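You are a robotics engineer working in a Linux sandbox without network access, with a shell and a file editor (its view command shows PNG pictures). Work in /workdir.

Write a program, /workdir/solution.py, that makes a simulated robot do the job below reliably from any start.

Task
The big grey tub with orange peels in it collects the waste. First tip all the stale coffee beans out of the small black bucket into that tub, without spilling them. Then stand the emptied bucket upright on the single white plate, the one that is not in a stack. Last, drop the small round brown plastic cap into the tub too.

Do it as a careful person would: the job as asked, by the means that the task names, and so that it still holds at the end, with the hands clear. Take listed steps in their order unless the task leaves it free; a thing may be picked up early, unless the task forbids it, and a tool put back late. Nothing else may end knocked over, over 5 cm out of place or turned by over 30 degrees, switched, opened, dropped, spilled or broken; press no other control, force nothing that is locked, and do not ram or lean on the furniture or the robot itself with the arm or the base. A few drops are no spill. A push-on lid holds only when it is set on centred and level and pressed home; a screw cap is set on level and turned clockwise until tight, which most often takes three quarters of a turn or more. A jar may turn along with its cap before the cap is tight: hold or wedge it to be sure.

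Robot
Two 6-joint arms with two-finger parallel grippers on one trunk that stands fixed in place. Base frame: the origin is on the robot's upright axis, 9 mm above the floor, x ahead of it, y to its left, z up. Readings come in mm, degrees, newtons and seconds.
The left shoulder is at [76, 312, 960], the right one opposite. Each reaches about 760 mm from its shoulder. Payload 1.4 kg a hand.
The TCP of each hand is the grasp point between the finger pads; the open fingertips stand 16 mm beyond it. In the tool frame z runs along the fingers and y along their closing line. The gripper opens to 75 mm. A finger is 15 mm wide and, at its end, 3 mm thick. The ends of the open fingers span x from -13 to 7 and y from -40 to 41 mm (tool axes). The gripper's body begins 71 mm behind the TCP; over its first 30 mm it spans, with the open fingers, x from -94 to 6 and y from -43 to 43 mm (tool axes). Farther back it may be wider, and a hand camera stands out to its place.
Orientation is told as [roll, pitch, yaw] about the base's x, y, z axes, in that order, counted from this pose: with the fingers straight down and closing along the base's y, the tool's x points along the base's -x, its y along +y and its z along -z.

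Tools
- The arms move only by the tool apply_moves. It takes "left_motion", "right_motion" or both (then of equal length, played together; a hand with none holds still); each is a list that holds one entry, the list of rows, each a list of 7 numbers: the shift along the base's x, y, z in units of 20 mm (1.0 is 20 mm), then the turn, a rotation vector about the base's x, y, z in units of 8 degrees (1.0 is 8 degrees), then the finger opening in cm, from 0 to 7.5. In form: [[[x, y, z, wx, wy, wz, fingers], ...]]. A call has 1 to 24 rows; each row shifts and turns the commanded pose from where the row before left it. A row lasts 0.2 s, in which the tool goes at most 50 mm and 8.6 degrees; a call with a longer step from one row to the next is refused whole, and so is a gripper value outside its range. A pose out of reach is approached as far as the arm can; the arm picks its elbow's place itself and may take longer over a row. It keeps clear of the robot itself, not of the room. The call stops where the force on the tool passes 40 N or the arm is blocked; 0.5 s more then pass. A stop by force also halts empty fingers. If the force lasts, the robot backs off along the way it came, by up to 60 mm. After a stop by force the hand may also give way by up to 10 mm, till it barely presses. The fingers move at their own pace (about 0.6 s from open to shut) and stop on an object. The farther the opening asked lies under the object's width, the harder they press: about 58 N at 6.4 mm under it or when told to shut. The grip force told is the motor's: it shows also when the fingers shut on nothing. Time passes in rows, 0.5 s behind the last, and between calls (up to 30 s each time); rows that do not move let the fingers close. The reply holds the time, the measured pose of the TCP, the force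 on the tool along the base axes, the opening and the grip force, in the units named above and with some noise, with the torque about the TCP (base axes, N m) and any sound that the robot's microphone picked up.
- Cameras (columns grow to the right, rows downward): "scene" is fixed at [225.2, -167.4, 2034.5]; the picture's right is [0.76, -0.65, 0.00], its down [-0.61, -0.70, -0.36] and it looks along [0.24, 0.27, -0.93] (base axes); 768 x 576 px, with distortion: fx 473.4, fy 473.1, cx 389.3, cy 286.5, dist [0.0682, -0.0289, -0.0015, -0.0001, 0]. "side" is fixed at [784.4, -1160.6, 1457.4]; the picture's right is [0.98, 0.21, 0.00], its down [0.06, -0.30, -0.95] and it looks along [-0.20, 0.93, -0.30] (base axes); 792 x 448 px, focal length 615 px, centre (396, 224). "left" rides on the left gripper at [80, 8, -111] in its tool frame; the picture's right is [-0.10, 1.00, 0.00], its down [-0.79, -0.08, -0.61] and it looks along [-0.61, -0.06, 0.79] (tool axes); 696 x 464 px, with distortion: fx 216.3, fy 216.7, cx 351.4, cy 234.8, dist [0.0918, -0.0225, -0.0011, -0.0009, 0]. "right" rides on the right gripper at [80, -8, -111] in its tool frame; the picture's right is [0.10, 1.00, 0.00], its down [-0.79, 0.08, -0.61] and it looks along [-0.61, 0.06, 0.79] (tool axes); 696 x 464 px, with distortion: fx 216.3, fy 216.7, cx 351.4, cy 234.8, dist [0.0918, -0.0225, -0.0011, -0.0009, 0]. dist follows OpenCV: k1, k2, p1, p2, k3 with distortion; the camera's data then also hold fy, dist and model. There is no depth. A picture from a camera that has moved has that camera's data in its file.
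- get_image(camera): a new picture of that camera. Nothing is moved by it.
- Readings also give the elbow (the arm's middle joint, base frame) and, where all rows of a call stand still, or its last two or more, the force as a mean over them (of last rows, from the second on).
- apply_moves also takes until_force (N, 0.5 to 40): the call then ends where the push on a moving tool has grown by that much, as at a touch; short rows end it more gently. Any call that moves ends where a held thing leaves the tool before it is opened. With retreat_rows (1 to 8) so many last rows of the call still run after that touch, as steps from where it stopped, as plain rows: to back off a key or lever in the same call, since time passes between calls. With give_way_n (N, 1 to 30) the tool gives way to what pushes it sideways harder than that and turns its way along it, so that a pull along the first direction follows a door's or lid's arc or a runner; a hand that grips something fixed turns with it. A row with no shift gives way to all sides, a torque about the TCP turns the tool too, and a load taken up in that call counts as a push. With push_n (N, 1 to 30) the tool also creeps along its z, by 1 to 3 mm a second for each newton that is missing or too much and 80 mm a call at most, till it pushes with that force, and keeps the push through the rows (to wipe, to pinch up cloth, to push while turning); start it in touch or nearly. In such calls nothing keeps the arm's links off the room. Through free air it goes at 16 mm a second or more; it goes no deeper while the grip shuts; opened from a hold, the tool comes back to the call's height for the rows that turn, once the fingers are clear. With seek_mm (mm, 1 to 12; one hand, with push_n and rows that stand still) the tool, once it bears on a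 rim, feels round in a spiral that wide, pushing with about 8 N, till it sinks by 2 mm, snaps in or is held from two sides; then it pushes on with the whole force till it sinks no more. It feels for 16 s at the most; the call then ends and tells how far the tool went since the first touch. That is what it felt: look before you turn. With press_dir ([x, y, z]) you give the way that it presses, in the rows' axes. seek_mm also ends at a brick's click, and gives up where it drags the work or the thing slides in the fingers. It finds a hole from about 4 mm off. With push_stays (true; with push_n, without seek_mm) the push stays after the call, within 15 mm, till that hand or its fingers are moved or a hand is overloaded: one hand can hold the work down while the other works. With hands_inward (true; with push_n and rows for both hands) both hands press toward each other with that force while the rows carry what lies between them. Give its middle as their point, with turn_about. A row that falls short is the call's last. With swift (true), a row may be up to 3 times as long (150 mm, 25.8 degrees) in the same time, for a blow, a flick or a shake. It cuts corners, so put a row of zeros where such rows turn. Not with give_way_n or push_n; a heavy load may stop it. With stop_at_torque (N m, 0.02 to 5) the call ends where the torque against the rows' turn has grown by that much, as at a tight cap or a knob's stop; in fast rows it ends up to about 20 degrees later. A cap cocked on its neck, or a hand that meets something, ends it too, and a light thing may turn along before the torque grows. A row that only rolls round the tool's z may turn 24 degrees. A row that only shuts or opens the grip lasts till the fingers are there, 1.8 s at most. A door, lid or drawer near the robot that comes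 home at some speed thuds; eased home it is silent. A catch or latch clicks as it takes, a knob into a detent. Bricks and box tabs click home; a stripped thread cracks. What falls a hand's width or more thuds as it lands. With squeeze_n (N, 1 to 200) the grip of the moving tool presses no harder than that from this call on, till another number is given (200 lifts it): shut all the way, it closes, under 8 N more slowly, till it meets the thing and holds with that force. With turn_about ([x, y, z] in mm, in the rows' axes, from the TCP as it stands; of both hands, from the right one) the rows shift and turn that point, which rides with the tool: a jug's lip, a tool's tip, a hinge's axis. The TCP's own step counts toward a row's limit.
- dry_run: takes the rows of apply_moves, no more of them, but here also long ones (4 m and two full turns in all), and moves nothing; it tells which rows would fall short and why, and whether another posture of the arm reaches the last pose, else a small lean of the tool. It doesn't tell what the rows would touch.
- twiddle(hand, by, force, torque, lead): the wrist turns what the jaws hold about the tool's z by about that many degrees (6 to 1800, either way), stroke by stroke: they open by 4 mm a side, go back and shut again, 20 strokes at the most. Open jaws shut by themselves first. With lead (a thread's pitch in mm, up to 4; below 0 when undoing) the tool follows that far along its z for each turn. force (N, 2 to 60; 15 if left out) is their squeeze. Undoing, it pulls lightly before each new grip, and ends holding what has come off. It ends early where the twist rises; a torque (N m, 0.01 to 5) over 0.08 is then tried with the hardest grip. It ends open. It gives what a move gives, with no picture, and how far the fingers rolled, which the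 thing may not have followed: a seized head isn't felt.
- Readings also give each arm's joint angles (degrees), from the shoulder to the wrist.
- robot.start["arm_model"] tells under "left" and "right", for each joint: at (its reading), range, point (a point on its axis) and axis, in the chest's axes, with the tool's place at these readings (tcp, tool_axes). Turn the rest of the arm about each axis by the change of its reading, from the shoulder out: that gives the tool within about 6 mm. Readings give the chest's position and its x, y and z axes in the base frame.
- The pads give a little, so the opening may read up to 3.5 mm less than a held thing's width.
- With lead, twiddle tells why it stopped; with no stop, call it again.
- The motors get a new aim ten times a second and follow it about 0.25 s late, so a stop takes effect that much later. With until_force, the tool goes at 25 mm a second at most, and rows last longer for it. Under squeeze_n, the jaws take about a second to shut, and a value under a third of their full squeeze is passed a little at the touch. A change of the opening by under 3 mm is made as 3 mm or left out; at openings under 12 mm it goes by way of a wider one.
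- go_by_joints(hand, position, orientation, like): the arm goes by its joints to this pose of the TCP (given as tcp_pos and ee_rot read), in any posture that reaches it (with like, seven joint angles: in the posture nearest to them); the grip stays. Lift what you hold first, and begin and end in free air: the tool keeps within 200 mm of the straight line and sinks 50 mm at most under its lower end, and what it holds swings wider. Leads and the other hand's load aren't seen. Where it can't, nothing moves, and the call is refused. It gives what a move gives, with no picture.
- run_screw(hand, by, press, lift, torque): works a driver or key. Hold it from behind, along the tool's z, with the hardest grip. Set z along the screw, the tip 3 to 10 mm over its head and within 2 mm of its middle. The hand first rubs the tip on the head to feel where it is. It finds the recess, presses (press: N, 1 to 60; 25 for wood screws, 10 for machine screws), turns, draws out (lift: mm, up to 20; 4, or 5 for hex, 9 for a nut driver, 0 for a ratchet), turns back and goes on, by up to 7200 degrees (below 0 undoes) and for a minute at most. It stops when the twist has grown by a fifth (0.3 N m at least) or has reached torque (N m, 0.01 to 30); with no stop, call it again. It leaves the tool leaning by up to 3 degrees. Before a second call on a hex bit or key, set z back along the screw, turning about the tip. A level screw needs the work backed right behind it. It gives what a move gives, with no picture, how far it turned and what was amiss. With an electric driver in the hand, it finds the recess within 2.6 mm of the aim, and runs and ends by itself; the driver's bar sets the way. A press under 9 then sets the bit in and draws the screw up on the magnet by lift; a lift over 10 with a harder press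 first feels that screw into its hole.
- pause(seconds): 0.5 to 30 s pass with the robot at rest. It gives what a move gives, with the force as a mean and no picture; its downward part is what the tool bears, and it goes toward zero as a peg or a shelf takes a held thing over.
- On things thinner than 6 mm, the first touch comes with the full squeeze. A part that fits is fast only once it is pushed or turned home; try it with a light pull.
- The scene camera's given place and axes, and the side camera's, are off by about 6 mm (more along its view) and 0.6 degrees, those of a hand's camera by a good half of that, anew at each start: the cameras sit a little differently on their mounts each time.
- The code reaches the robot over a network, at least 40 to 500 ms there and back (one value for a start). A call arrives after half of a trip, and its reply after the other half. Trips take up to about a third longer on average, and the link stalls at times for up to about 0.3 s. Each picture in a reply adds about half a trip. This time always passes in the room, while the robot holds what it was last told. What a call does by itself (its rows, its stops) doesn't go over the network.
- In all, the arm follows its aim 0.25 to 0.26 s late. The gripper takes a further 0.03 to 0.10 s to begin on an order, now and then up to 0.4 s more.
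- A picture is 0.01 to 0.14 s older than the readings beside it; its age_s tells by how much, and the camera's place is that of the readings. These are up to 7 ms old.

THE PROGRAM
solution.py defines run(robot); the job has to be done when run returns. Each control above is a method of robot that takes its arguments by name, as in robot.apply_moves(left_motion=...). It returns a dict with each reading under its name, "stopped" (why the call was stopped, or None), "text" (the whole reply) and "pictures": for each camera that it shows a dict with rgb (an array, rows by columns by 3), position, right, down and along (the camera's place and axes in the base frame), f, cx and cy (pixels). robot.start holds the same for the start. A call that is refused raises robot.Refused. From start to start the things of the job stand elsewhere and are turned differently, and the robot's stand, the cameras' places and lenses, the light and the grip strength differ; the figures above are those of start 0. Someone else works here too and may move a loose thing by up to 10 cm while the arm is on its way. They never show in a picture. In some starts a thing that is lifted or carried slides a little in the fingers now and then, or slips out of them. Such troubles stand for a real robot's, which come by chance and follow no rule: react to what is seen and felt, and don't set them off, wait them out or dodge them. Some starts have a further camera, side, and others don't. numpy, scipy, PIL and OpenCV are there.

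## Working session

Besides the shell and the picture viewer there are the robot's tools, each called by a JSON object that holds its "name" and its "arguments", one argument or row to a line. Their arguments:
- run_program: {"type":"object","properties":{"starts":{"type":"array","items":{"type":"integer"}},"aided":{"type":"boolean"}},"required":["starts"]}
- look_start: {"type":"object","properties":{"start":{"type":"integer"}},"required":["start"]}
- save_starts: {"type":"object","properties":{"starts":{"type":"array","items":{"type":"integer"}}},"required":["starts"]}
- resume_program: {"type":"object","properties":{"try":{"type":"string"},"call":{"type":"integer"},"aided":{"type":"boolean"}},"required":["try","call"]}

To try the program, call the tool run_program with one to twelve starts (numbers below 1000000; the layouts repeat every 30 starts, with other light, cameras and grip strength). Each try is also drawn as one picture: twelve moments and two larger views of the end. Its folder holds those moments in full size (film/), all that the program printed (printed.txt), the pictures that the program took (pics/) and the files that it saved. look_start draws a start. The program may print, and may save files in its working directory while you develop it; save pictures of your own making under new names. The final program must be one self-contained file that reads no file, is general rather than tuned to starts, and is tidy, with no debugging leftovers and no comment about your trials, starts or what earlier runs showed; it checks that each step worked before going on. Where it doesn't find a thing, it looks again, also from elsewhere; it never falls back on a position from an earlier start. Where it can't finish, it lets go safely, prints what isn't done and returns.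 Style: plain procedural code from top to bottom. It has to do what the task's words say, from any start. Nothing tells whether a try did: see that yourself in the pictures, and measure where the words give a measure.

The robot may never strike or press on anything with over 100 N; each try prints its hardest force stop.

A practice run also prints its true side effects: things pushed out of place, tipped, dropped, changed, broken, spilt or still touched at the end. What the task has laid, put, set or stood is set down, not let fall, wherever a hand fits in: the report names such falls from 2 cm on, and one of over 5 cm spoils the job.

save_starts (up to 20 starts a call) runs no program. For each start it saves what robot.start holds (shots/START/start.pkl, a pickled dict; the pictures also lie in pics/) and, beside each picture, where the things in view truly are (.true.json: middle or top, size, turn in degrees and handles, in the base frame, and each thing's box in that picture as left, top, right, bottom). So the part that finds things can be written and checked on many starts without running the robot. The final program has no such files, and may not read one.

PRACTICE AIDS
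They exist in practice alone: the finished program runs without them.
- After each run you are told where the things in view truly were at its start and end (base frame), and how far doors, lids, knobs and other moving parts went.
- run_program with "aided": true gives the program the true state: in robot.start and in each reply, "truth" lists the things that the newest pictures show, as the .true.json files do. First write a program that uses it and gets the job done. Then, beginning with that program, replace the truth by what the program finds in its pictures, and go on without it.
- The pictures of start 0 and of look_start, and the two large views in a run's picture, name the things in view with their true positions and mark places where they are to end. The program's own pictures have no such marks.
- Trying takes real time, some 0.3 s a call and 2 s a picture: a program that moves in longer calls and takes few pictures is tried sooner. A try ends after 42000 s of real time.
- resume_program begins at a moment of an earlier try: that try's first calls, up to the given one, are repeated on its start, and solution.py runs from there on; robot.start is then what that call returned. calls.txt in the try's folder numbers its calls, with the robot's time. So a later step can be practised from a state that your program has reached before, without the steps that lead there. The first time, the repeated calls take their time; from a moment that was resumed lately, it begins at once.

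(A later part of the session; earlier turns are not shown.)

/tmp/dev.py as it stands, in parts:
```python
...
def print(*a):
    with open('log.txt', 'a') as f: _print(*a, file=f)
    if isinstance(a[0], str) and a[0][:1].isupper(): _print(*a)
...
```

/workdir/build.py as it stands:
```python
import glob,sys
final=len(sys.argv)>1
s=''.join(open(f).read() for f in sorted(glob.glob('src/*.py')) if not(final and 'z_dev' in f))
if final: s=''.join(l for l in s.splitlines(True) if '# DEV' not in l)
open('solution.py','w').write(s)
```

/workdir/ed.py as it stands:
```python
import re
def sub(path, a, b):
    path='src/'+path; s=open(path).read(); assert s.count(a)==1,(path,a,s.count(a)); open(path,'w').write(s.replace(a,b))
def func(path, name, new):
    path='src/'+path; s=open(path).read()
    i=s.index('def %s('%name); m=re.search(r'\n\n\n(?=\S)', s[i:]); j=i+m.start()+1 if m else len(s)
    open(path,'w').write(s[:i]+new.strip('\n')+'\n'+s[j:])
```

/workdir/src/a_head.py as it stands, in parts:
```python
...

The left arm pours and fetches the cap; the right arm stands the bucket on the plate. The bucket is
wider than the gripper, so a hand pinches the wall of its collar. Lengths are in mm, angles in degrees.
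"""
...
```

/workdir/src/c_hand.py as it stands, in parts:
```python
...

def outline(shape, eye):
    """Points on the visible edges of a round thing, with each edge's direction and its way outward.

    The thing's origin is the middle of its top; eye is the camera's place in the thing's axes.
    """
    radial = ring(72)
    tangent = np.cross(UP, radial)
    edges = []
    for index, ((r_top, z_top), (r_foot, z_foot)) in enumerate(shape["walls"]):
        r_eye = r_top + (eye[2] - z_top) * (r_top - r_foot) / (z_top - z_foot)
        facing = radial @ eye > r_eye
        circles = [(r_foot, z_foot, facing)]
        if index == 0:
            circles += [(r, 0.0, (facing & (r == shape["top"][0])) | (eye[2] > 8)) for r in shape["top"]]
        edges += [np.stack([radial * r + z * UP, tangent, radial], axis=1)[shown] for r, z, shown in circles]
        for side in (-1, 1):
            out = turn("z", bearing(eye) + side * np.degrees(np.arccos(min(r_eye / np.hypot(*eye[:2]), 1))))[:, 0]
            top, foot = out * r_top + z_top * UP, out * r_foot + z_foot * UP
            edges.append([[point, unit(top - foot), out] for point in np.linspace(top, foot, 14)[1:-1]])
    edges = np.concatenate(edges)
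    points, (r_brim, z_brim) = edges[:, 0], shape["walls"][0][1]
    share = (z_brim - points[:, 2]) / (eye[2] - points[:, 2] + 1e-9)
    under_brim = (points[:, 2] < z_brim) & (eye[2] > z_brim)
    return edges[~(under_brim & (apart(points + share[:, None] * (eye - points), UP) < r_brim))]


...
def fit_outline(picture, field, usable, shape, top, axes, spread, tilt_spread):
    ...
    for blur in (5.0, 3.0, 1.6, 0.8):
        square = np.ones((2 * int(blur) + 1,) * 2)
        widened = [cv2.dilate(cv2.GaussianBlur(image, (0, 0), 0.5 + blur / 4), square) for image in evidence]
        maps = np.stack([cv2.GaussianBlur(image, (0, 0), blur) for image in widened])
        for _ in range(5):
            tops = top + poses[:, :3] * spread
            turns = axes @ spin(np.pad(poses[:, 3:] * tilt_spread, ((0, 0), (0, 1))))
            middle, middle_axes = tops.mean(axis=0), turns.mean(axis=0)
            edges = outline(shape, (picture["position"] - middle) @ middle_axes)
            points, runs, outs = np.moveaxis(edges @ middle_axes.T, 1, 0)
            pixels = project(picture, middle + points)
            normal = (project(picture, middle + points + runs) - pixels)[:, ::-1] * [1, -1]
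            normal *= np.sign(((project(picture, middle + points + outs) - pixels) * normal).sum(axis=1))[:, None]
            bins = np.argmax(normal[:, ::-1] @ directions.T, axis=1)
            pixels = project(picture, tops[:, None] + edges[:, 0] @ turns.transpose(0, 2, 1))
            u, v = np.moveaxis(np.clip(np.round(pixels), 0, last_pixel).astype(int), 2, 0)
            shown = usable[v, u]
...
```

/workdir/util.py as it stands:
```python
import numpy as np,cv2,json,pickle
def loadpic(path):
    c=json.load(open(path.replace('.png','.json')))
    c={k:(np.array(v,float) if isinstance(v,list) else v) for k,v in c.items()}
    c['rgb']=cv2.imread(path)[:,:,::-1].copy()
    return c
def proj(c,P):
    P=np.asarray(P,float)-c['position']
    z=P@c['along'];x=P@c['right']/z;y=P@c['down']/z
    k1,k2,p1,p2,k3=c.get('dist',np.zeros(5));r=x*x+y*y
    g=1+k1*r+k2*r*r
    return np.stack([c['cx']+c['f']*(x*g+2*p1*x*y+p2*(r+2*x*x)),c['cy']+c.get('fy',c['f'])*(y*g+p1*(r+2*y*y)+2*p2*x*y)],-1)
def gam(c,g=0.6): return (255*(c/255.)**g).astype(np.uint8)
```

{"name": "run_program", "arguments": {
  "starts": [300,301,302,303,305,308,309,313,314,318,319,329],
  "aided": false
}}

```text
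start 300: the program ran to its end; ended at 223 s after 116 calls; force stops 0; side effects: none; picture: runs/025_start300/film.png
truly, at the start (base frame, mm): table bin middle [611.0, 59.0, 940.0], turned 104.0 degrees; bussing tub middle [620.0, 341.0, 961.0], turned 179.0 degrees; breakfast plate middle [512.0, -237.0, 892.0], turned 86.0 degrees; lid middle [436.0, 53.0, 890.0], turned 89.0 degrees; squeezed orange peel middle [525.0, 352.0, 899.0], turned -101.0 degrees; clean bench fourth drawer middle [541.0, -572.0, 748.0], slid to 0.0 (shut 0.0, open 350.0); water-spotted glass middle [694.0, -288.0, 925.0], turned 89.0 degrees; clean bench third drawer middle [548.0, -22.0, 748.0], slid to 0.0 (shut 0.0, open 350.0); juice glass middle [696.0, -198.0, 925.0], turned 89.0 degrees; squeezed orange peel middle [619.0, 321.0, 899.0], turned -141.0 degrees; clean bench second drawer middle [555.0, 528.0, 748.0], slid to 0.0 (shut 0.0, open 350.0); glass polisher switch middle [666.0, -534.0, 940.0], turned to -11.0 degrees (shut -11.0, open 11.0)
truly, at the end (base frame, mm): table bin middle [514.0, -231.0, 948.0], turned 53.0 degrees; bussing tub middle [620.0, 341.0, 961.0], turned 179.0 degrees; breakfast plate middle [512.0, -237.0, 892.0], turned 86.0 degrees; lid middle [666.0, 379.0, 907.0], turned 134.0 degrees; squeezed orange peel middle [525.0, 352.0, 899.0], turned -101.0 degrees
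truly, parts that move: clean bench fourth drawer slides from 0 (shut) to 350 (open) mm: 0 at the start, 0 to 0 on the way, 0 at the end; clean bench third drawer slides from 0 (shut) to 350 (open) mm: 0 at the start, 0 to 0 on the way, 0 at the end; clean bench second drawer slides from 0 (shut) to 350 (open) mm: 0 at the start, 0 to 0 on the way, 0 at the end; glass polisher switch turns from -11 (shut) to 11 (open) degrees: -11 at the start, -11 to -11 on the way, -11 at the end; polisher brush turns from 0 (shut) to 360 (open) degrees: 0 at the start, 0 to 0 on the way, 0 at the end
Done.

start 301: the program ran to its end; ended at 196 s after 108 calls; force stops 0; side effects: none; picture: runs/025_start301/film.png
truly, at the start (base frame, mm): table bin middle [640.0, 78.0, 943.0], turned 93.0 degrees; bussing tub middle [572.0, 358.0, 964.0], turned -174.0 degrees; breakfast plate middle [552.0, -134.0, 896.0], turned -74.0 degrees; lid middle [491.0, 71.0, 893.0], turned 93.0 degrees; squeezed orange peel middle [476.0, 358.0, 903.0], turned -94.0 degrees; clean bench fourth drawer middle [631.0, -548.0, 751.0], slid to 0.0 (shut 0.0, open 350.0); water-spotted glass middle [768.0, -256.0, 928.0], turned 93.0 degrees; squeezed orange peel middle [574.0, 338.0, 903.0], turned -134.0 degrees; clean bench third drawer middle [607.0, 1.0, 751.0], slid to 0.0 (shut 0.0, open 350.0); juice glass middle [764.0, -166.0, 928.0], turned 93.0 degrees; glass polisher switch middle [755.0, -503.0, 943.0], turned to -11.0 degrees (shut -11.0, open 11.0)
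truly, at the end (base frame, mm): table bin middle [546.0, -130.0, 952.0], turned 67.0 degrees; bussing tub middle [572.0, 358.0, 964.0], turned -174.0 degrees; breakfast plate middle [552.0, -134.0, 896.0], turned -74.0 degrees; lid middle [637.0, 445.0, 901.0], turned 128.0 degrees; squeezed orange peel middle [476.0, 358.0, 903.0], turned -94.0 degrees
truly, parts that move: clean bench fourth drawer slides from 0 (shut) to 350 (open) mm: 0 at the start, 0 to 0 on the way, 0 at the end; clean bench third drawer slides from 0 (shut) to 350 (open) mm: 0 at the start, 0 to 0 on the way, 0 at the end; glass polisher switch turns from -11 (shut) to 11 (open) degrees: -11 at the start, -11 to -11 on the way, -11 at the end
Done.

start 302: the program ran to its end; ended at 305 s after 141 calls; force stops 0; side effects: none; picture: runs/025_start302/film.png
truly, at the start (base frame, mm): table bin middle [620.0, -84.0, 931.0], turned -86.0 degrees; bussing tub middle [692.0, 204.0, 952.0], turned 176.0 degrees; breakfast plate middle [474.0, -354.0, 884.0], turned 172.0 degrees; lid middle [490.0, -71.0, 881.0], turned 86.0 degrees; squeezed orange peel middle [598.0, 221.0, 891.0], turned -104.0 degrees; clean bench third drawer middle [551.0, -71.0, 740.0], slid to 0.0 (shut 0.0, open 350.0); clean bench second drawer middle [593.0, 477.0, 740.0], slid to 0.0 (shut 0.0, open 350.0); water-spotted glass middle [680.0, -346.0, 917.0], turned 86.0 degrees; juice glass middle [687.0, -256.0, 917.0], turned 86.0 degrees; clean bench fourth drawer middle [509.0, -619.0, 740.0], slid to 0.0 (shut 0.0, open 350.0); squeezed orange peel middle [690.0, 184.0, 891.0], turned -144.0 degrees; glass polisher switch middle [636.0, -589.0, 931.0], turned to -11.0 degrees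 (shut -11.0, open 11.0)
truly, at the end (base frame, mm): table bin middle [478.0, -352.0, 940.0], turned -132.0 degrees; bussing tub middle [692.0, 204.0, 952.0], turned 176.0 degrees; breakfast plate middle [474.0, -354.0, 884.0], turned 172.0 degrees; lid middle [736.0, 226.0, 903.0], turned 151.0 degrees
truly, parts that move: clean bench third drawer slides from 0 (shut) to 350 (open) mm: 0 at the start, 0 to 0 on the way, 0 at the end; clean bench second drawer slides from 0 (shut) to 350 (open) mm: 0 at the start, 0 to 0 on the way, 0 at the end; clean bench fourth drawer slides from 0 (shut) to 350 (open) mm: 0 at the start, 0 to 0 on the way, 0 at the end; glass polisher switch turns from -11 (shut) to 11 (open) degrees: -11 at the start, -11 to -11 on the way, -11 at the end; polisher brush turns from 0 (shut) to 360 (open) degrees: 0 at the start, 0 to 0 on the way, 0 at the end
Done.

start 303: the program ran to its end; ended at 198 s after 110 calls; force stops 0; side effects: none; picture: runs/025_start303/film.png
truly, at the start (base frame, mm): table bin middle [660.0, 77.0, 936.0], turned -166.0 degrees; bussing tub middle [631.0, 360.0, 957.0], turned -176.0 degrees; breakfast plate middle [601.0, -175.0, 888.0], turned -176.0 degrees; lid middle [471.0, 59.0, 886.0], turned 94.0 degrees; clean bench fourth drawer middle [623.0, -513.0, 744.0], slid to 0.0 (shut 0.0, open 350.0); squeezed orange peel middle [536.0, 364.0, 895.0], turned -96.0 degrees; water-spotted glass middle [753.0, -218.0, 921.0], turned 94.0 degrees; glass polisher switch middle [745.0, -465.0, 936.0], turned to -11.0 degrees (shut -11.0, open 11.0); juice glass middle [747.0, -128.0, 921.0], turned 94.0 degrees; clean bench third drawer middle [586.0, 35.0, 744.0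], slid to 0.0 (shut 0.0, open 350.0); squeezed orange peel middle [632.0, 340.0, 895.0], turned -136.0 degrees; clean bench second drawer middle [549.0, 584.0, 744.0], slid to 0.0 (shut 0.0, open 350.0)
truly, at the end (base frame, mm): table bin middle [597.0, -172.0, 944.0], turned 156.0 degrees; bussing tub middle [631.0, 360.0, 957.0], turned -176.0 degrees; breakfast plate middle [601.0, -175.0, 888.0], turned -176.0 degrees; lid middle [663.0, 346.0, 904.0], turned 150.0 degrees; squeezed orange peel middle [536.0, 364.0, 895.0], turned -96.0 degrees
truly, parts that move: clean bench fourth drawer slides from 0 (shut) to 350 (open) mm: 0 at the start, 0 to 0 on the way, 0 at the end; glass polisher switch turns from -11 (shut) to 11 (open) degrees: -11 at the start, -11 to -11 on the way, -11 at the end; clean bench third drawer slides from 0 (shut) to 350 (open) mm: 0 at the start, 0 to 0 on the way, 0 at the end; clean bench second drawer slides from 0 (shut) to 350 (open) mm: 0 at the start, 0 to 0 on the way, 0 at the end; polisher brush turns from 0 (shut) to 360 (open) degrees: 0 at the start, 0 to 0 on the way, 0 at the end
Done.

start 305: the program ran to its end; ended at 225 s after 124 calls; force stops 0; side effects: none; picture: runs/025_start305/film.png
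truly, at the start (base frame, mm): table bin middle [590.0, -9.0, 942.0], turned -89.0 degrees; bussing tub middle [594.0, 390.0, 963.0], turned -71.0 degrees; breakfast plate middle [506.0, -291.0, 895.0], turned 36.0 degrees; lid middle [457.0, 32.0, 892.0], turned 94.0 degrees; squeezed orange peel middle [615.0, 297.0, 902.0], turned 9.0 degrees; clean bench third drawer middle [566.0, 92.0, 751.0], slid to 0.0 (shut 0.0, open 350.0); squeezed orange peel middle [553.0, 476.0, 902.0], turned -71.0 degrees; squeezed orange peel middle [613.0, 396.0, 902.0], turned -31.0 degrees; clean bench fourth drawer middle [604.0, -457.0, 751.0], slid to 0.0 (shut 0.0, open 350.0); glass polisher switch middle [726.0, -408.0, 943.0], turned to -11.0 degrees (shut -11.0, open 11.0)
truly, at the end (base frame, mm): table bin middle [506.0, -292.0, 951.0], turned -157.0 degrees; bussing tub middle [594.0, 390.0, 963.0], turned -71.0 degrees; breakfast plate middle [506.0, -291.0, 895.0], turned 36.0 degrees; lid middle [708.0, 348.0, 899.0], turned 48.0 degrees; squeezed orange peel middle [553.0, 476.0, 902.0], turned -71.0 degrees
truly, parts that move: clean bench third drawer slides from 0 (shut) to 350 (open) mm: 0 at the start, 0 to 0 on the way, 0 at the end; clean bench fourth drawer slides from 0 (shut) to 350 (open) mm: 0 at the start, 0 to 0 on the way, 0 at the end; glass polisher switch turns from -11 (shut) to 11 (open) degrees: -11 at the start, -11 to -11 on the way, -11 at the end; dishwasher switch turns from -11 (shut) to 11 (open) degrees: -11 at the start, -11 to -11 on the way, -11 at the end; eighth double wall unit light button slides from 0 (shut) to 2 (open) mm: -0 at the start, -0 to -0 on the way, -0 at the end; polisher brush turns from 0 (shut) to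 360 (open) degrees: 0 at the start, 0 to 0 on the way, 0 at the end; clean bench second drawer slides from 0 (shut) to 350 (open) mm: 0 at the start, 0 to 0 on the way, 0 at the end
Setback: stopped in row 6 (left hand): the held thing left the tool; the commanded pose is now the measured one
Done.

start 308: the program ran to its end; ended at 258 s after 139 calls; force stops 0; side effects: none; picture: runs/025_start308/film.png
truly, at the start (base frame, mm): table bin middle [616.0, -82.0, 945.0], turned 100.0 degrees; bussing tub middle [679.0, 252.0, 966.0], turned 177.0 degrees; breakfast plate middle [576.0, -358.0, 898.0], turned 81.0 degrees; lid middle [490.0, -103.0, 895.0], turned 89.0 degrees; squeezed orange peel middle [585.0, 268.0, 905.0], turned -103.0 degrees; squeezed orange peel middle [678.0, 232.0, 905.0], turned -143.0 degrees; clean bench third drawer middle [603.0, -69.0, 754.0], slid to 0.0 (shut 0.0, open 350.0); clean bench second drawer middle [613.0, 480.0, 754.0], slid to 0.0 (shut 0.0, open 350.0); water-spotted glass middle [749.0, -336.0, 931.0], turned 89.0 degrees; juice glass middle [750.0, -246.0, 931.0], turned 89.0 degrees
truly, at the end (base frame, mm): table bin middle [580.0, -348.0, 954.0], turned 92.0 degrees; bussing tub middle [679.0, 252.0, 966.0], turned 177.0 degrees; breakfast plate middle [576.0, -358.0, 898.0], turned 81.0 degrees; lid middle [687.0, 275.0, 919.0], turned 129.0 degrees
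truly, parts that move: clean bench third drawer slides from 0 (shut) to 350 (open) mm: 0 at the start, 0 to 0 on the way, 0 at the end; clean bench second drawer slides from 0 (shut) to 350 (open) mm: 0 at the start, 0 to 0 on the way, 0 at the end; glass polisher switch turns from -11 (shut) to 11 (open) degrees: -11 at the start, -11 to -11 on the way, -11 at the end; polisher brush turns from 0 (shut) to 360 (open) degrees: 0 at the start, 0 to 0 on the way, 0 at the end; eighth double wall unit light button slides from 0 (shut) to 2 (open) mm: -0 at the start, -0 to -0 on the way, -0 at the end
Done.

start 309: the program ran to its end; ended at 200 s after 111 calls; force stops 0; side effects: none; picture: runs/025_start309/film.png
truly, at the start (base frame, mm): table bin middle [555.0, -61.0, 934.0], turned -97.0 degrees; bussing tub middle [663.0, 236.0, 955.0], turned 166.0 degrees; breakfast plate middle [487.0, -302.0, 887.0], turned 93.0 degrees; lid middle [447.0, -55.0, 884.0], turned 83.0 degrees; squeezed orange peel middle [573.0, 269.0, 893.0], turned -114.0 degrees; clean bench third drawer middle [553.0, -116.0, 742.0], slid to 0.0 (shut 0.0, open 350.0); clean bench second drawer middle [618.0, 430.0, 742.0], slid to 0.0 (shut 0.0, open 350.0); juice glass middle [682.0, -306.0, 919.0], turned 83.0 degrees; water-spotted glass middle [671.0, -396.0, 919.0], turned 83.0 degrees; squeezed orange peel middle [658.0, 216.0, 893.0], turned -154.0 degrees; clean bench fourth drawer middle [488.0, -662.0, 742.0], slid to 0.0 (shut 0.0, open 350.0)
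truly, at the end (base frame, mm): table bin middle [493.0, -300.0, 942.0], turned -128.0 degrees; bussing tub middle [663.0, 236.0, 955.0], turned 166.0 degrees; breakfast plate middle [487.0, -302.0, 887.0], turned 93.0 degrees; lid middle [699.0, 237.0, 901.0], turned 147.0 degrees
truly, parts that move: clean bench third drawer slides from 0 (shut) to 350 (open) mm: 0 at the start, 0 to 0 on the way, 0 at the end; clean bench second drawer slides from 0 (shut) to 350 (open) mm: 0 at the start, 0 to 0 on the way, 0 at the end; clean bench fourth drawer slides from 0 (shut) to 350 (open) mm: 0 at the start, 0 to 0 on the way, 0 at the end; glass polisher switch turns from -11 (shut) to 11 (open) degrees: -11 at the start, -11 to -11 on the way, -11 at the end; polisher brush turns from 0 (shut) to 360 (open) degrees: 0 at the start, 0 to 0 on the way, 0 at the end
Done.

start 313: the program ran to its end; ended at 304 s after 173 calls; force stops 0; side effects: none; picture: runs/025_start313/film.png
truly, at the start (base frame, mm): table bin middle [586.0, 31.0, 941.0], turned 98.0 degrees; bussing tub middle [644.0, 324.0, 962.0], turned -178.0 degrees; breakfast plate middle [551.0, -226.0, 894.0], turned -16.0 degrees; lid middle [473.0, 28.0, 891.0], turned 92.0 degrees; squeezed orange peel middle [549.0, 331.0, 901.0], turned -98.0 degrees; clean bench third drawer middle [588.0, -25.0, 749.0], slid to 0.0 (shut 0.0, open 350.0); clean bench fourth drawer middle [605.0, -575.0, 749.0], slid to 0.0 (shut 0.0, open 350.0); clean bench second drawer middle [571.0, 525.0, 749.0], slid to 0.0 (shut 0.0, open 350.0); water-spotted glass middle [746.0, -284.0, 926.0], turned 92.0 degrees; squeezed orange peel middle [645.0, 304.0, 901.0], turned -138.0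 degrees; juice glass middle [743.0, -194.0, 926.0], turned 92.0 degrees
truly, at the end (base frame, mm): table bin middle [551.0, -219.0, 949.0], turned 65.0 degrees; bussing tub middle [644.0, 324.0, 962.0], turned -178.0 degrees; breakfast plate middle [551.0, -226.0, 894.0], turned -16.0 degrees; lid middle [672.0, 312.0, 918.0], turned 134.0 degrees; squeezed orange peel middle [549.0, 331.0, 901.0], turned -98.0 degrees
truly, parts that move: clean bench third drawer slides from 0 (shut) to 350 (open) mm: 0 at the start, 0 to 0 on the way, 0 at the end; clean bench fourth drawer slides from 0 (shut) to 350 (open) mm: 0 at the start, 0 to 0 on the way, 0 at the end; clean bench second drawer slides from 0 (shut) to 350 (open) mm: 0 at the start, 0 to 0 on the way, 0 at the end; glass polisher switch turns from -11 (shut) to 11 (open) degrees: -11 at the start, -11 to -11 on the way, -11 at the end; polisher brush turns from 0 (shut) to 360 (open) degrees: 0 at the start, 0 to 0 on the way, 0 at the end
Setback: the bucket has slid toward the fingertips
Setback: the bucket has slid toward the fingertips
Done.

start 314: the program ran to its end; ended at 197 s after 106 calls; force stops 0; side effects: none; picture: runs/025_start314/film.png
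truly, at the start (base frame, mm): table bin middle [528.0, -44.0, 945.0], turned 90.0 degrees; bussing tub middle [555.0, 283.0, 966.0], turned -86.0 degrees; breakfast plate middle [472.0, -255.0, 898.0], turned -105.0 degrees; lid middle [378.0, -43.0, 895.0], turned 90.0 degrees; clean bench third drawer middle [523.0, -39.0, 754.0], slid to 0.0 (shut 0.0, open 350.0); squeezed orange peel middle [538.0, 377.0, 905.0], turned -86.0 degrees; juice glass middle [671.0, -214.0, 930.0], turned 90.0 degrees; water-spotted glass middle [671.0, -304.0, 930.0], turned 90.0 degrees; squeezed orange peel middle [575.0, 284.0, 905.0], turned -46.0 degrees; clean bench second drawer middle [528.0, 511.0, 754.0], slid to 0.0 (shut 0.0, open 350.0); clean bench fourth drawer middle [518.0, -589.0, 754.0], slid to 0.0 (shut 0.0, open 350.0); squeezed orange peel middle [551.0, 187.0, 905.0], turned -6.0 degrees
truly, at the end (base frame, mm): table bin middle [470.0, -251.0, 954.0], turned 58.0 degrees; bussing tub middle [555.0, 283.0, 966.0], turned -86.0 degrees; breakfast plate middle [472.0, -255.0, 898.0], turned -105.0 degrees; lid middle [651.0, 280.0, 905.0], turned 75.0 degrees; squeezed orange peel middle [538.0, 377.0, 905.0], turned -86.0 degrees
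truly, parts that move: clean bench third drawer slides from 0 (shut) to 350 (open) mm: 0 at the start, 0 to 0 on the way, 0 at the end; clean bench second drawer slides from 0 (shut) to 350 (open) mm: 0 at the start, 0 to 0 on the way, 0 at the end; clean bench fourth drawer slides from 0 (shut) to 350 (open) mm: 0 at the start, 0 to 0 on the way, 0 at the end; glass polisher switch turns from -11 (shut) to 11 (open) degrees: -11 at the start, -11 to -11 on the way, -11 at the end; polisher brush turns from 0 (shut) to 360 (open) degrees: 0 at the start, 0 to 0 on the way, 0 at the end
Done.

start 318: the program ran to its end; ended at 298 s after 174 calls; force stops 0; side effects: none; picture: runs/025_start318/film.png
truly, at the start (base frame, mm): table bin middle [634.0, -93.0, 936.0], turned 12.0 degrees; bussing tub middle [644.0, 237.0, 957.0], turned -175.0 degrees; breakfast plate middle [480.0, -327.0, 888.0], turned -145.0 degrees; lid middle [502.0, -69.0, 886.0], turned 85.0 degrees; clean bench third drawer middle [576.0, -70.0, 744.0], slid to 0.0 (shut 0.0, open 350.0); water-spotted glass middle [704.0, -346.0, 921.0], turned 85.0 degrees; juice glass middle [711.0, -256.0, 921.0], turned 85.0 degrees; squeezed orange peel middle [549.0, 240.0, 895.0], turned -95.0 degrees; clean bench fourth drawer middle [531.0, -618.0, 744.0], slid to 0.0 (shut 0.0, open 350.0)
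truly, at the end (base frame, mm): table bin middle [482.0, -321.0, 944.0], turned -72.0 degrees; bussing tub middle [644.0, 237.0, 957.0], turned -175.0 degrees; breakfast plate middle [480.0, -327.0, 888.0], turned -145.0 degrees; lid middle [655.0, 250.0, 910.0], turned 115.0 degrees
truly, parts that move: clean bench third drawer slides from 0 (shut) to 350 (open) mm: 0 at the start, 0 to 0 on the way, 0 at the end; clean bench fourth drawer slides from 0 (shut) to 350 (open) mm: 0 at the start, 0 to 0 on the way, 0 at the end; glass polisher switch turns from -11 (shut) to 11 (open) degrees: -11 at the start, -11 to -11 on the way, -11 at the end; eighth double wall unit light button slides from 0 (shut) to 2 (open) mm: -0 at the start, -0 to -0 on the way, -0 at the end; polisher brush turns from 0 (shut) to 360 (open) degrees: 0 at the start, 0 to 0 on the way, 0 at the end; clean bench second drawer slides from 0 (shut) to 350 (open) mm: 0 at the start, 0 to 0 on the way, 0 at the end
Setback: the bucket has slid toward the fingertips
Done.

start 319: the program ran to its end; ended at 245 s after 138 calls; force stops 0; side effects: none; picture: runs/025_start319/film.png
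truly, at the start (base frame, mm): table bin middle [659.0, -71.0, 948.0], turned 86.0 degrees; bussing tub middle [638.0, 248.0, 969.0], turned 169.0 degrees; breakfast plate middle [517.0, -298.0, 901.0], turned -108.0 degrees; lid middle [509.0, -60.0, 898.0], turned 86.0 degrees; squeezed orange peel middle [547.0, 276.0, 907.0], turned -111.0 degrees; clean bench third drawer middle [584.0, -60.0, 756.0], slid to 0.0 (shut 0.0, open 350.0); water-spotted glass middle [714.0, -334.0, 933.0], turned 86.0 degrees; clean bench fourth drawer middle [544.0, -609.0, 756.0], slid to 0.0 (shut 0.0, open 350.0); juice glass middle [721.0, -245.0, 933.0], turned 86.0 degrees
truly, at the end (base frame, mm): table bin middle [525.0, -289.0, 956.0], turned 54.0 degrees; bussing tub middle [638.0, 248.0, 969.0], turned 169.0 degrees; breakfast plate middle [517.0, -298.0, 901.0], turned -108.0 degrees; lid middle [700.0, 239.0, 918.0], turned 1.0 degrees
truly, parts that move: clean bench third drawer slides from 0 (shut) to 350 (open) mm: 0 at the start, 0 to 0 on the way, 0 at the end; clean bench fourth drawer slides from 0 (shut) to 350 (open) mm: 0 at the start, 0 to 0 on the way, 0 at the end; glass polisher switch turns from -11 (shut) to 11 (open) degrees: -11 at the start, -11 to -11 on the way, -11 at the end; polisher brush turns from 0 (shut) to 360 (open) degrees: 0 at the start, 0 to 0 on the way, 0 at the end
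Done.

start 329: the program ran to its end; ended at 238 s after 111 calls; force stops 0; side effects: none; picture: runs/025_start329/film.png
truly, at the start (base frame, mm): table bin middle [583.0, -1.0, 938.0], turned 86.0 degrees; bussing tub middle [641.0, 305.0, 959.0], turned 177.0 degrees; breakfast plate middle [488.0, -322.0, 891.0], turned 42.0 degrees; lid middle [395.0, 9.0, 888.0], turned 83.0 degrees; clean bench fourth drawer middle [497.0, -552.0, 746.0], slid to 0.0 (shut 0.0, open 350.0); squeezed orange peel middle [546.0, 321.0, 898.0], turned -103.0 degrees; water-spotted glass middle [679.0, -285.0, 923.0], turned 83.0 degrees; glass polisher switch middle [626.0, -527.0, 938.0], turned to -11.0 degrees (shut -11.0, open 11.0); juice glass middle [690.0, -196.0, 923.0], turned 83.0 degrees; clean bench third drawer middle [561.0, -6.0, 746.0], slid to 0.0 (shut 0.0, open 350.0)
truly, at the end (base frame, mm): table bin middle [487.0, -314.0, 946.0], turned 49.0 degrees; bussing tub middle [641.0, 305.0, 959.0], turned 177.0 degrees; breakfast plate middle [488.0, -322.0, 891.0], turned 42.0 degrees; lid middle [786.0, 293.0, 895.0], turned 142.0 degrees; glass polisher switch middle [626.0, -527.0, 938.0], turned to -11.0 degrees (shut -11.0, open 11.0); squeezed orange peel middle [546.0, 321.0, 898.0], turned -103.0 degrees
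truly, parts that move: clean bench fourth drawer slides from 0 (shut) to 350 (open) mm: 0 at the start, 0 to 0 on the way, 0 at the end; glass polisher switch turns from -11 (shut) to 11 (open) degrees: -11 at the start, -11 to -11 on the way, -11 at the end; clean bench third drawer slides from 0 (shut) to 350 (open) mm: 0 at the start, 0 to 0 on the way, 0 at the end; polisher brush turns from 0 (shut) to 360 (open) degrees: 0 at the start, 0 to 0 on the way, 0 at the end; clean bench second drawer slides from 0 (shut) to 350 (open) mm: 0 at the start, 0 to 0 on the way, 0 at the end
Done.
```

```bash
cd /workdir && cp solution.py solution_v25.py && cp -r src src_bak3 && cat inside.py stray.py; ls runs/025_start305/pics | grep png | tr '\n' ' '; ls runs/025_start305/film
```

```text
import glob,sys
from util import *
LOG=[]
exec(open('src/a_head.py').read());exec(open('src/b_scene.py').read())
T=[]
for d in sorted(glob.glob('runs/%s*'%sys.argv[1])):
    fs=sorted(glob.glob(d+'/pics/*_scene.png'))
    if len(fs)<4: continue
    P=[]
    for f in (fs[0],fs[-1]):
        c=loadpic(f);b=find_bucket(c,880.)
        u,v=proj(c,b-[0,0,40]).astype(int)
        im=c['rgb'][v-38:v+38,u-38:u+38,::-1].astype(np.float32)
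        P.append(cv2.resize(gam(np.clip(im*3.5,0,255),.6),None,fx=2,fy=2,interpolation=cv2.INTER_CUBIC))
    im=np.hstack(P);cv2.putText(im,d[5:],(2,12),0,.45,(0,0,255),1);T.append(im)
while len(T)%5:T.append(T[0]*0)
cv2.imwrite('v/a.jpg',np.vstack([np.hstack(T[i:i+5]) for i in range(0,len(T),5)]))
import glob,sys
from util import *
LOG=[]
exec(open('src/a_head.py').read());exec(open('src/b_scene.py').read())
T=[]
for d in sorted(glob.glob('runs/%s*'%sys.argv[1])):
    fs=sorted(glob.glob(d+'/pics/*_scene.png'))
    if len(fs)<4: continue
    a,b=loadpic(fs[1]),loadpic(fs[-1])
    tub=find_tub(b,880.)
    ra,pts,seen=top_view(a,885.,2.);rb=top_view(b,885.,2.)[0]
    df=cv2.GaussianBlur(lightness(rb)-lightness(ra),(0,0),1.)
    bh=cv2.morphologyEx(df,cv2.MORPH_BLACKHAT,np.ones((11,11)))
    out=(tub_gap(tub,sight_line(b,pts,1040.))>-15)&seen
    n,lab,st,cen=cv2.connectedComponentsWithStats((bh>.2).astype(np.uint8))
    c=[cen[i].astype(int) for i in range(1,n) if 4<=st[i,4]<=60 and max(st[i,2:4])<=10 and out[int(cen[i][1]),int(cen[i][0])] and abs(np.median(df[max(0,int(cen[i][1])-9):int(cen[i][1])+9,max(0,int(cen[i][0])-9):int(cen[i][0])+9]))<.15]
    print(d[5:],[pts[v,u][:2].tolist() for u,v in c])
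    for u,v in c:
        x,y=proj(b,pts[v,u]).astype(int)
        im=np.hstack([cv2.resize(cv2.getRectSubPix(gam(k['rgb'][:,:,::-1],.7),(40,40),(float(x),float(y))),None,fx=2.5,fy=2.5) for k in (a,b)]);cv2.putText(im,d[5:],(2,12),0,.4,(0,0,255),1);T.append(im)
while len(T)%7:T.append(T[0]*0)
if T: cv2.imwrite('v/a.jpg',np.vstack([np.hstack(T[i:i+7]) for i in range(0,len(T),7)]))
000_left.png 000_right.png 000_scene.png 000_side.png 007_scene.png 011_left.png 013_left.png 016_left.png 020_scene.png 023_left.png 030_scene.png 034_left.png 036_left.png 039_left.png 043_scene.png 046_left.png 049_left.png 050_scene.png 053_left.png 066_left.png 067_scene.png 082_scene.png 085_right.png 087_right.png 089_right.png 096_scene.png 099_right.png 103_right.png 104_scene.png 117_scene.png 121_left.png 124_left.png 136_scene.png 148_scene.png 00_0s.png
01_13s.png
02_37s.png
03_53s.png
04_69s.png
05_92s.png
06_110s.png
07_138s.png
08_155s.png
09_170s.png
10_208s.png
11_225s.png
```

```bash
cd /workdir && python3 inside.py 025 && cp v/a.jpg v/in.jpg && python3 stray.py 025 && python3 - <<'E'
import cv2,glob,numpy as np
T=[]
for d in sorted(glob.glob('/workdir/runs/025_*')):
    im=cv2.imread(sorted(glob.glob(d+'/film/*.png'))[-1]); im=cv2.resize(im,(400,300),interpolation=cv2.INTER_AREA)[20:250]
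    cv2.putText(im,d[-3:],(2,14),0,.5,(0,0,255),1);T.append(im)
cv2.imwrite('/workdir/v/end.jpg',np.vstack([np.hstack(T[i:i+4]) for i in range(0,12,4)]))
E
```

```text
025_start300 [[200.0, 704.0], [200.0, 796.0], [560.0, 36.0]]
025_start301 [[204.0, 646.0], [200.0, 676.0], [216.0, 696.0], [236.0, 782.0], [264.0, 794.0], [280.0, 776.0], [464.0, 66.0]]
025_start302 [[568.0, 100.0], [662.0, 92.0]]
025_start303 []
025_start305 [[890.0, 348.0]]
025_start308 []
025_start309 []
025_start313 [[238.0, 698.0], [248.0, 618.0]]
025_start314 [[224.0, 512.0]]
025_start318 []
025_start319 []
025_start329 [[202.0, -678.0], [206.0, 578.0]]
```

View /workdir/v/end.jpg

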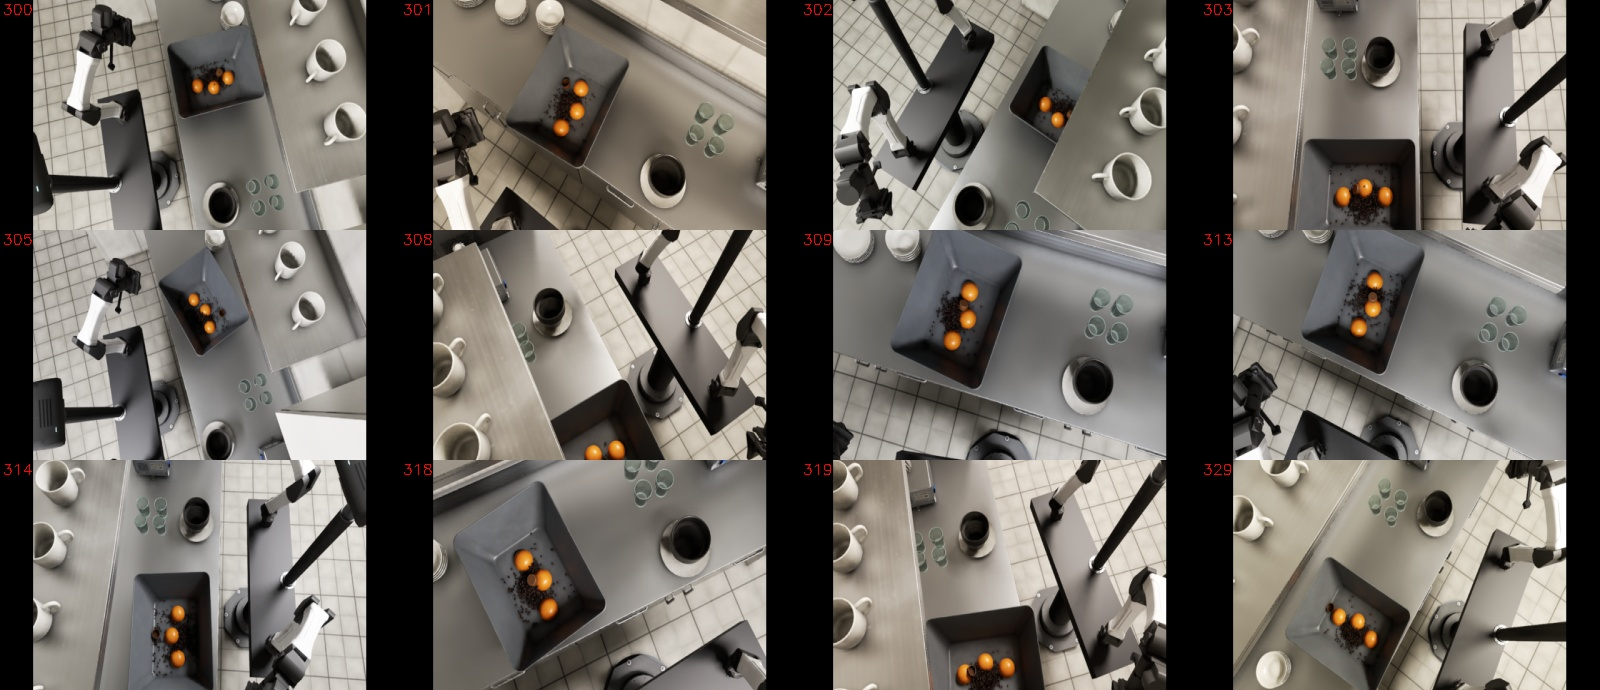

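View /workdir/v/in.jpg

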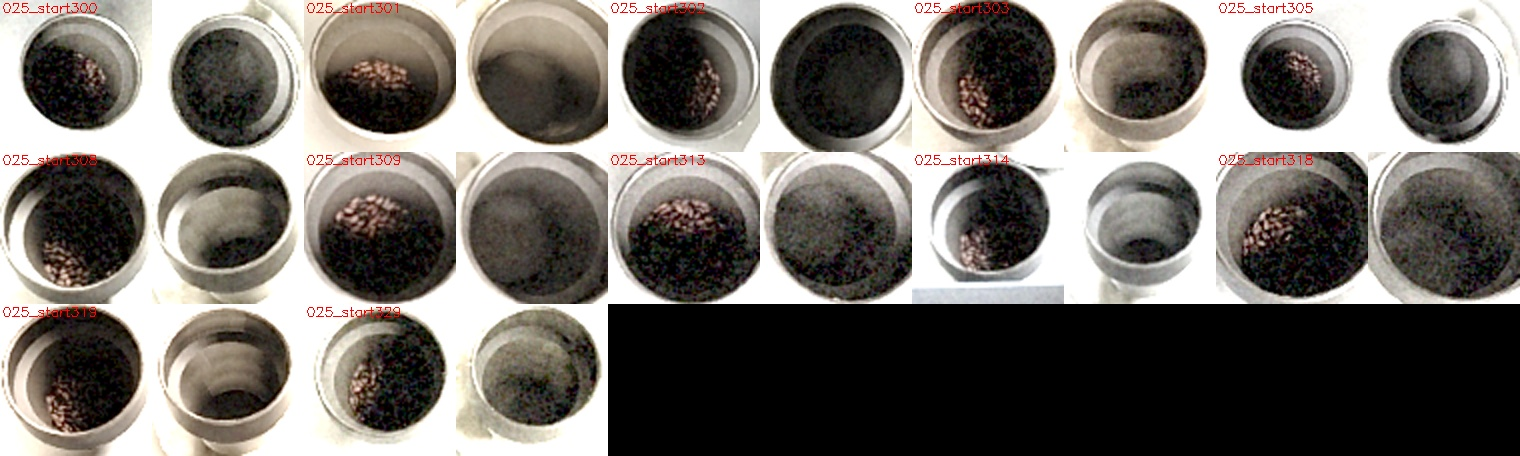

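View /workdir/v/a.jpg

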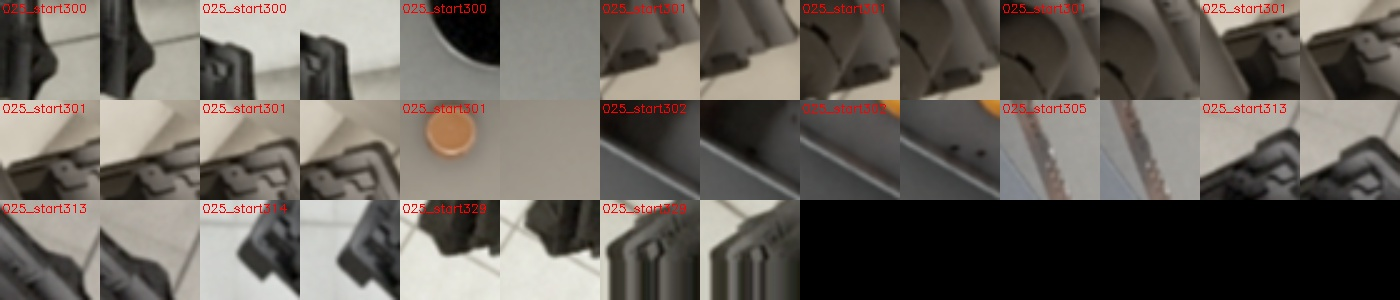

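```bash
cd /workdir && python3 - <<'E'
import ast,builtins,re
src=open('solution.py').read(); t=ast.parse(src)
top=set()
for n in t.body:
    if isinstance(n,(ast.FunctionDef,ast.ClassDef)): top.add(n.name)
    elif isinstance(n,ast.Assign):
        for x in n.targets: top|={m.id for m in ast.walk(x) if isinstance(m,ast.Name)}
    elif isinstance(n,(ast.Import,ast.ImportFrom)): top|={(a.asname or a.name) for a in n.names}
loads={m.id for m in ast.walk(t) if isinstance(m,ast.Name) and isinstance(m.ctx,ast.Load)}
print('unused top-level',top-loads)
for n in t.body:
    if isinstance(n,ast.FunctionDef):
        st={m.id for m in ast.walk(n) if isinstance(m,ast.Name) and isinstance(m.ctx,ast.Store)}|{a.arg for m in ast.walk(n) if isinstance(m,ast.arguments) for a in m.args+([m.kwarg] if m.kwarg else [])}
        ld={m.id for m in ast.walk(n) if isinstance(m,ast.Name) and isinstance(m.ctx,ast.Load)}
        if st-ld-{'_'}: print(n.name,'unused',st-ld-{'_'})
        if ld-st-top-set(dir(builtins)): print(n.name,'undefined',ld-st-top-set(dir(builtins)))
        if st&top: print(n.name,'shadows',st&top)
print(re.findall(r'open\(|pickle|truth|import os',src))
E
grep -n -A2 "def take_picture" solution.py
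```

```text
unused top-level {'run'}
find_bucket shadows {'outline'}
find_plate shadows {'outline'}
find_tub shadows {'outline'}
send undefined {'refusal'}
take_stock undefined {'trouble'}
run undefined {'trouble'}
[]
648:def take_picture(job, camera):
649-    return job.robot.get_image(camera=camera)["pictures"][camera]
650-
```

```bash
cd /workdir && python3 - <<'E'
from ed import *
sub('c_hand.py','def outline(shape, eye):','def visible_edges(shape, eye):')
sub('c_hand.py','edges = outline(shape,','edges = visible_edges(shape,')
sub('a_head.py','''The left arm pours and fetches the cap; the right arm stands the bucket on the plate. The bucket is
wider than the gripper, so a hand pinches the wall of its collar. Lengths are in mm, angles in degrees.''','''The left arm pours, the right arm stands the bucket on the plate, and either may fetch the cap. The bucket
is wider than the gripper, so a hand pinches the wall of its collar. Lengths are in mm, angles in degrees.''')
E
python3 build.py final && python3 -c "import solution" && diff solution.py solution_v25.py | grep -c '^<'; rm -rf __pycache__
```

```text
4
```

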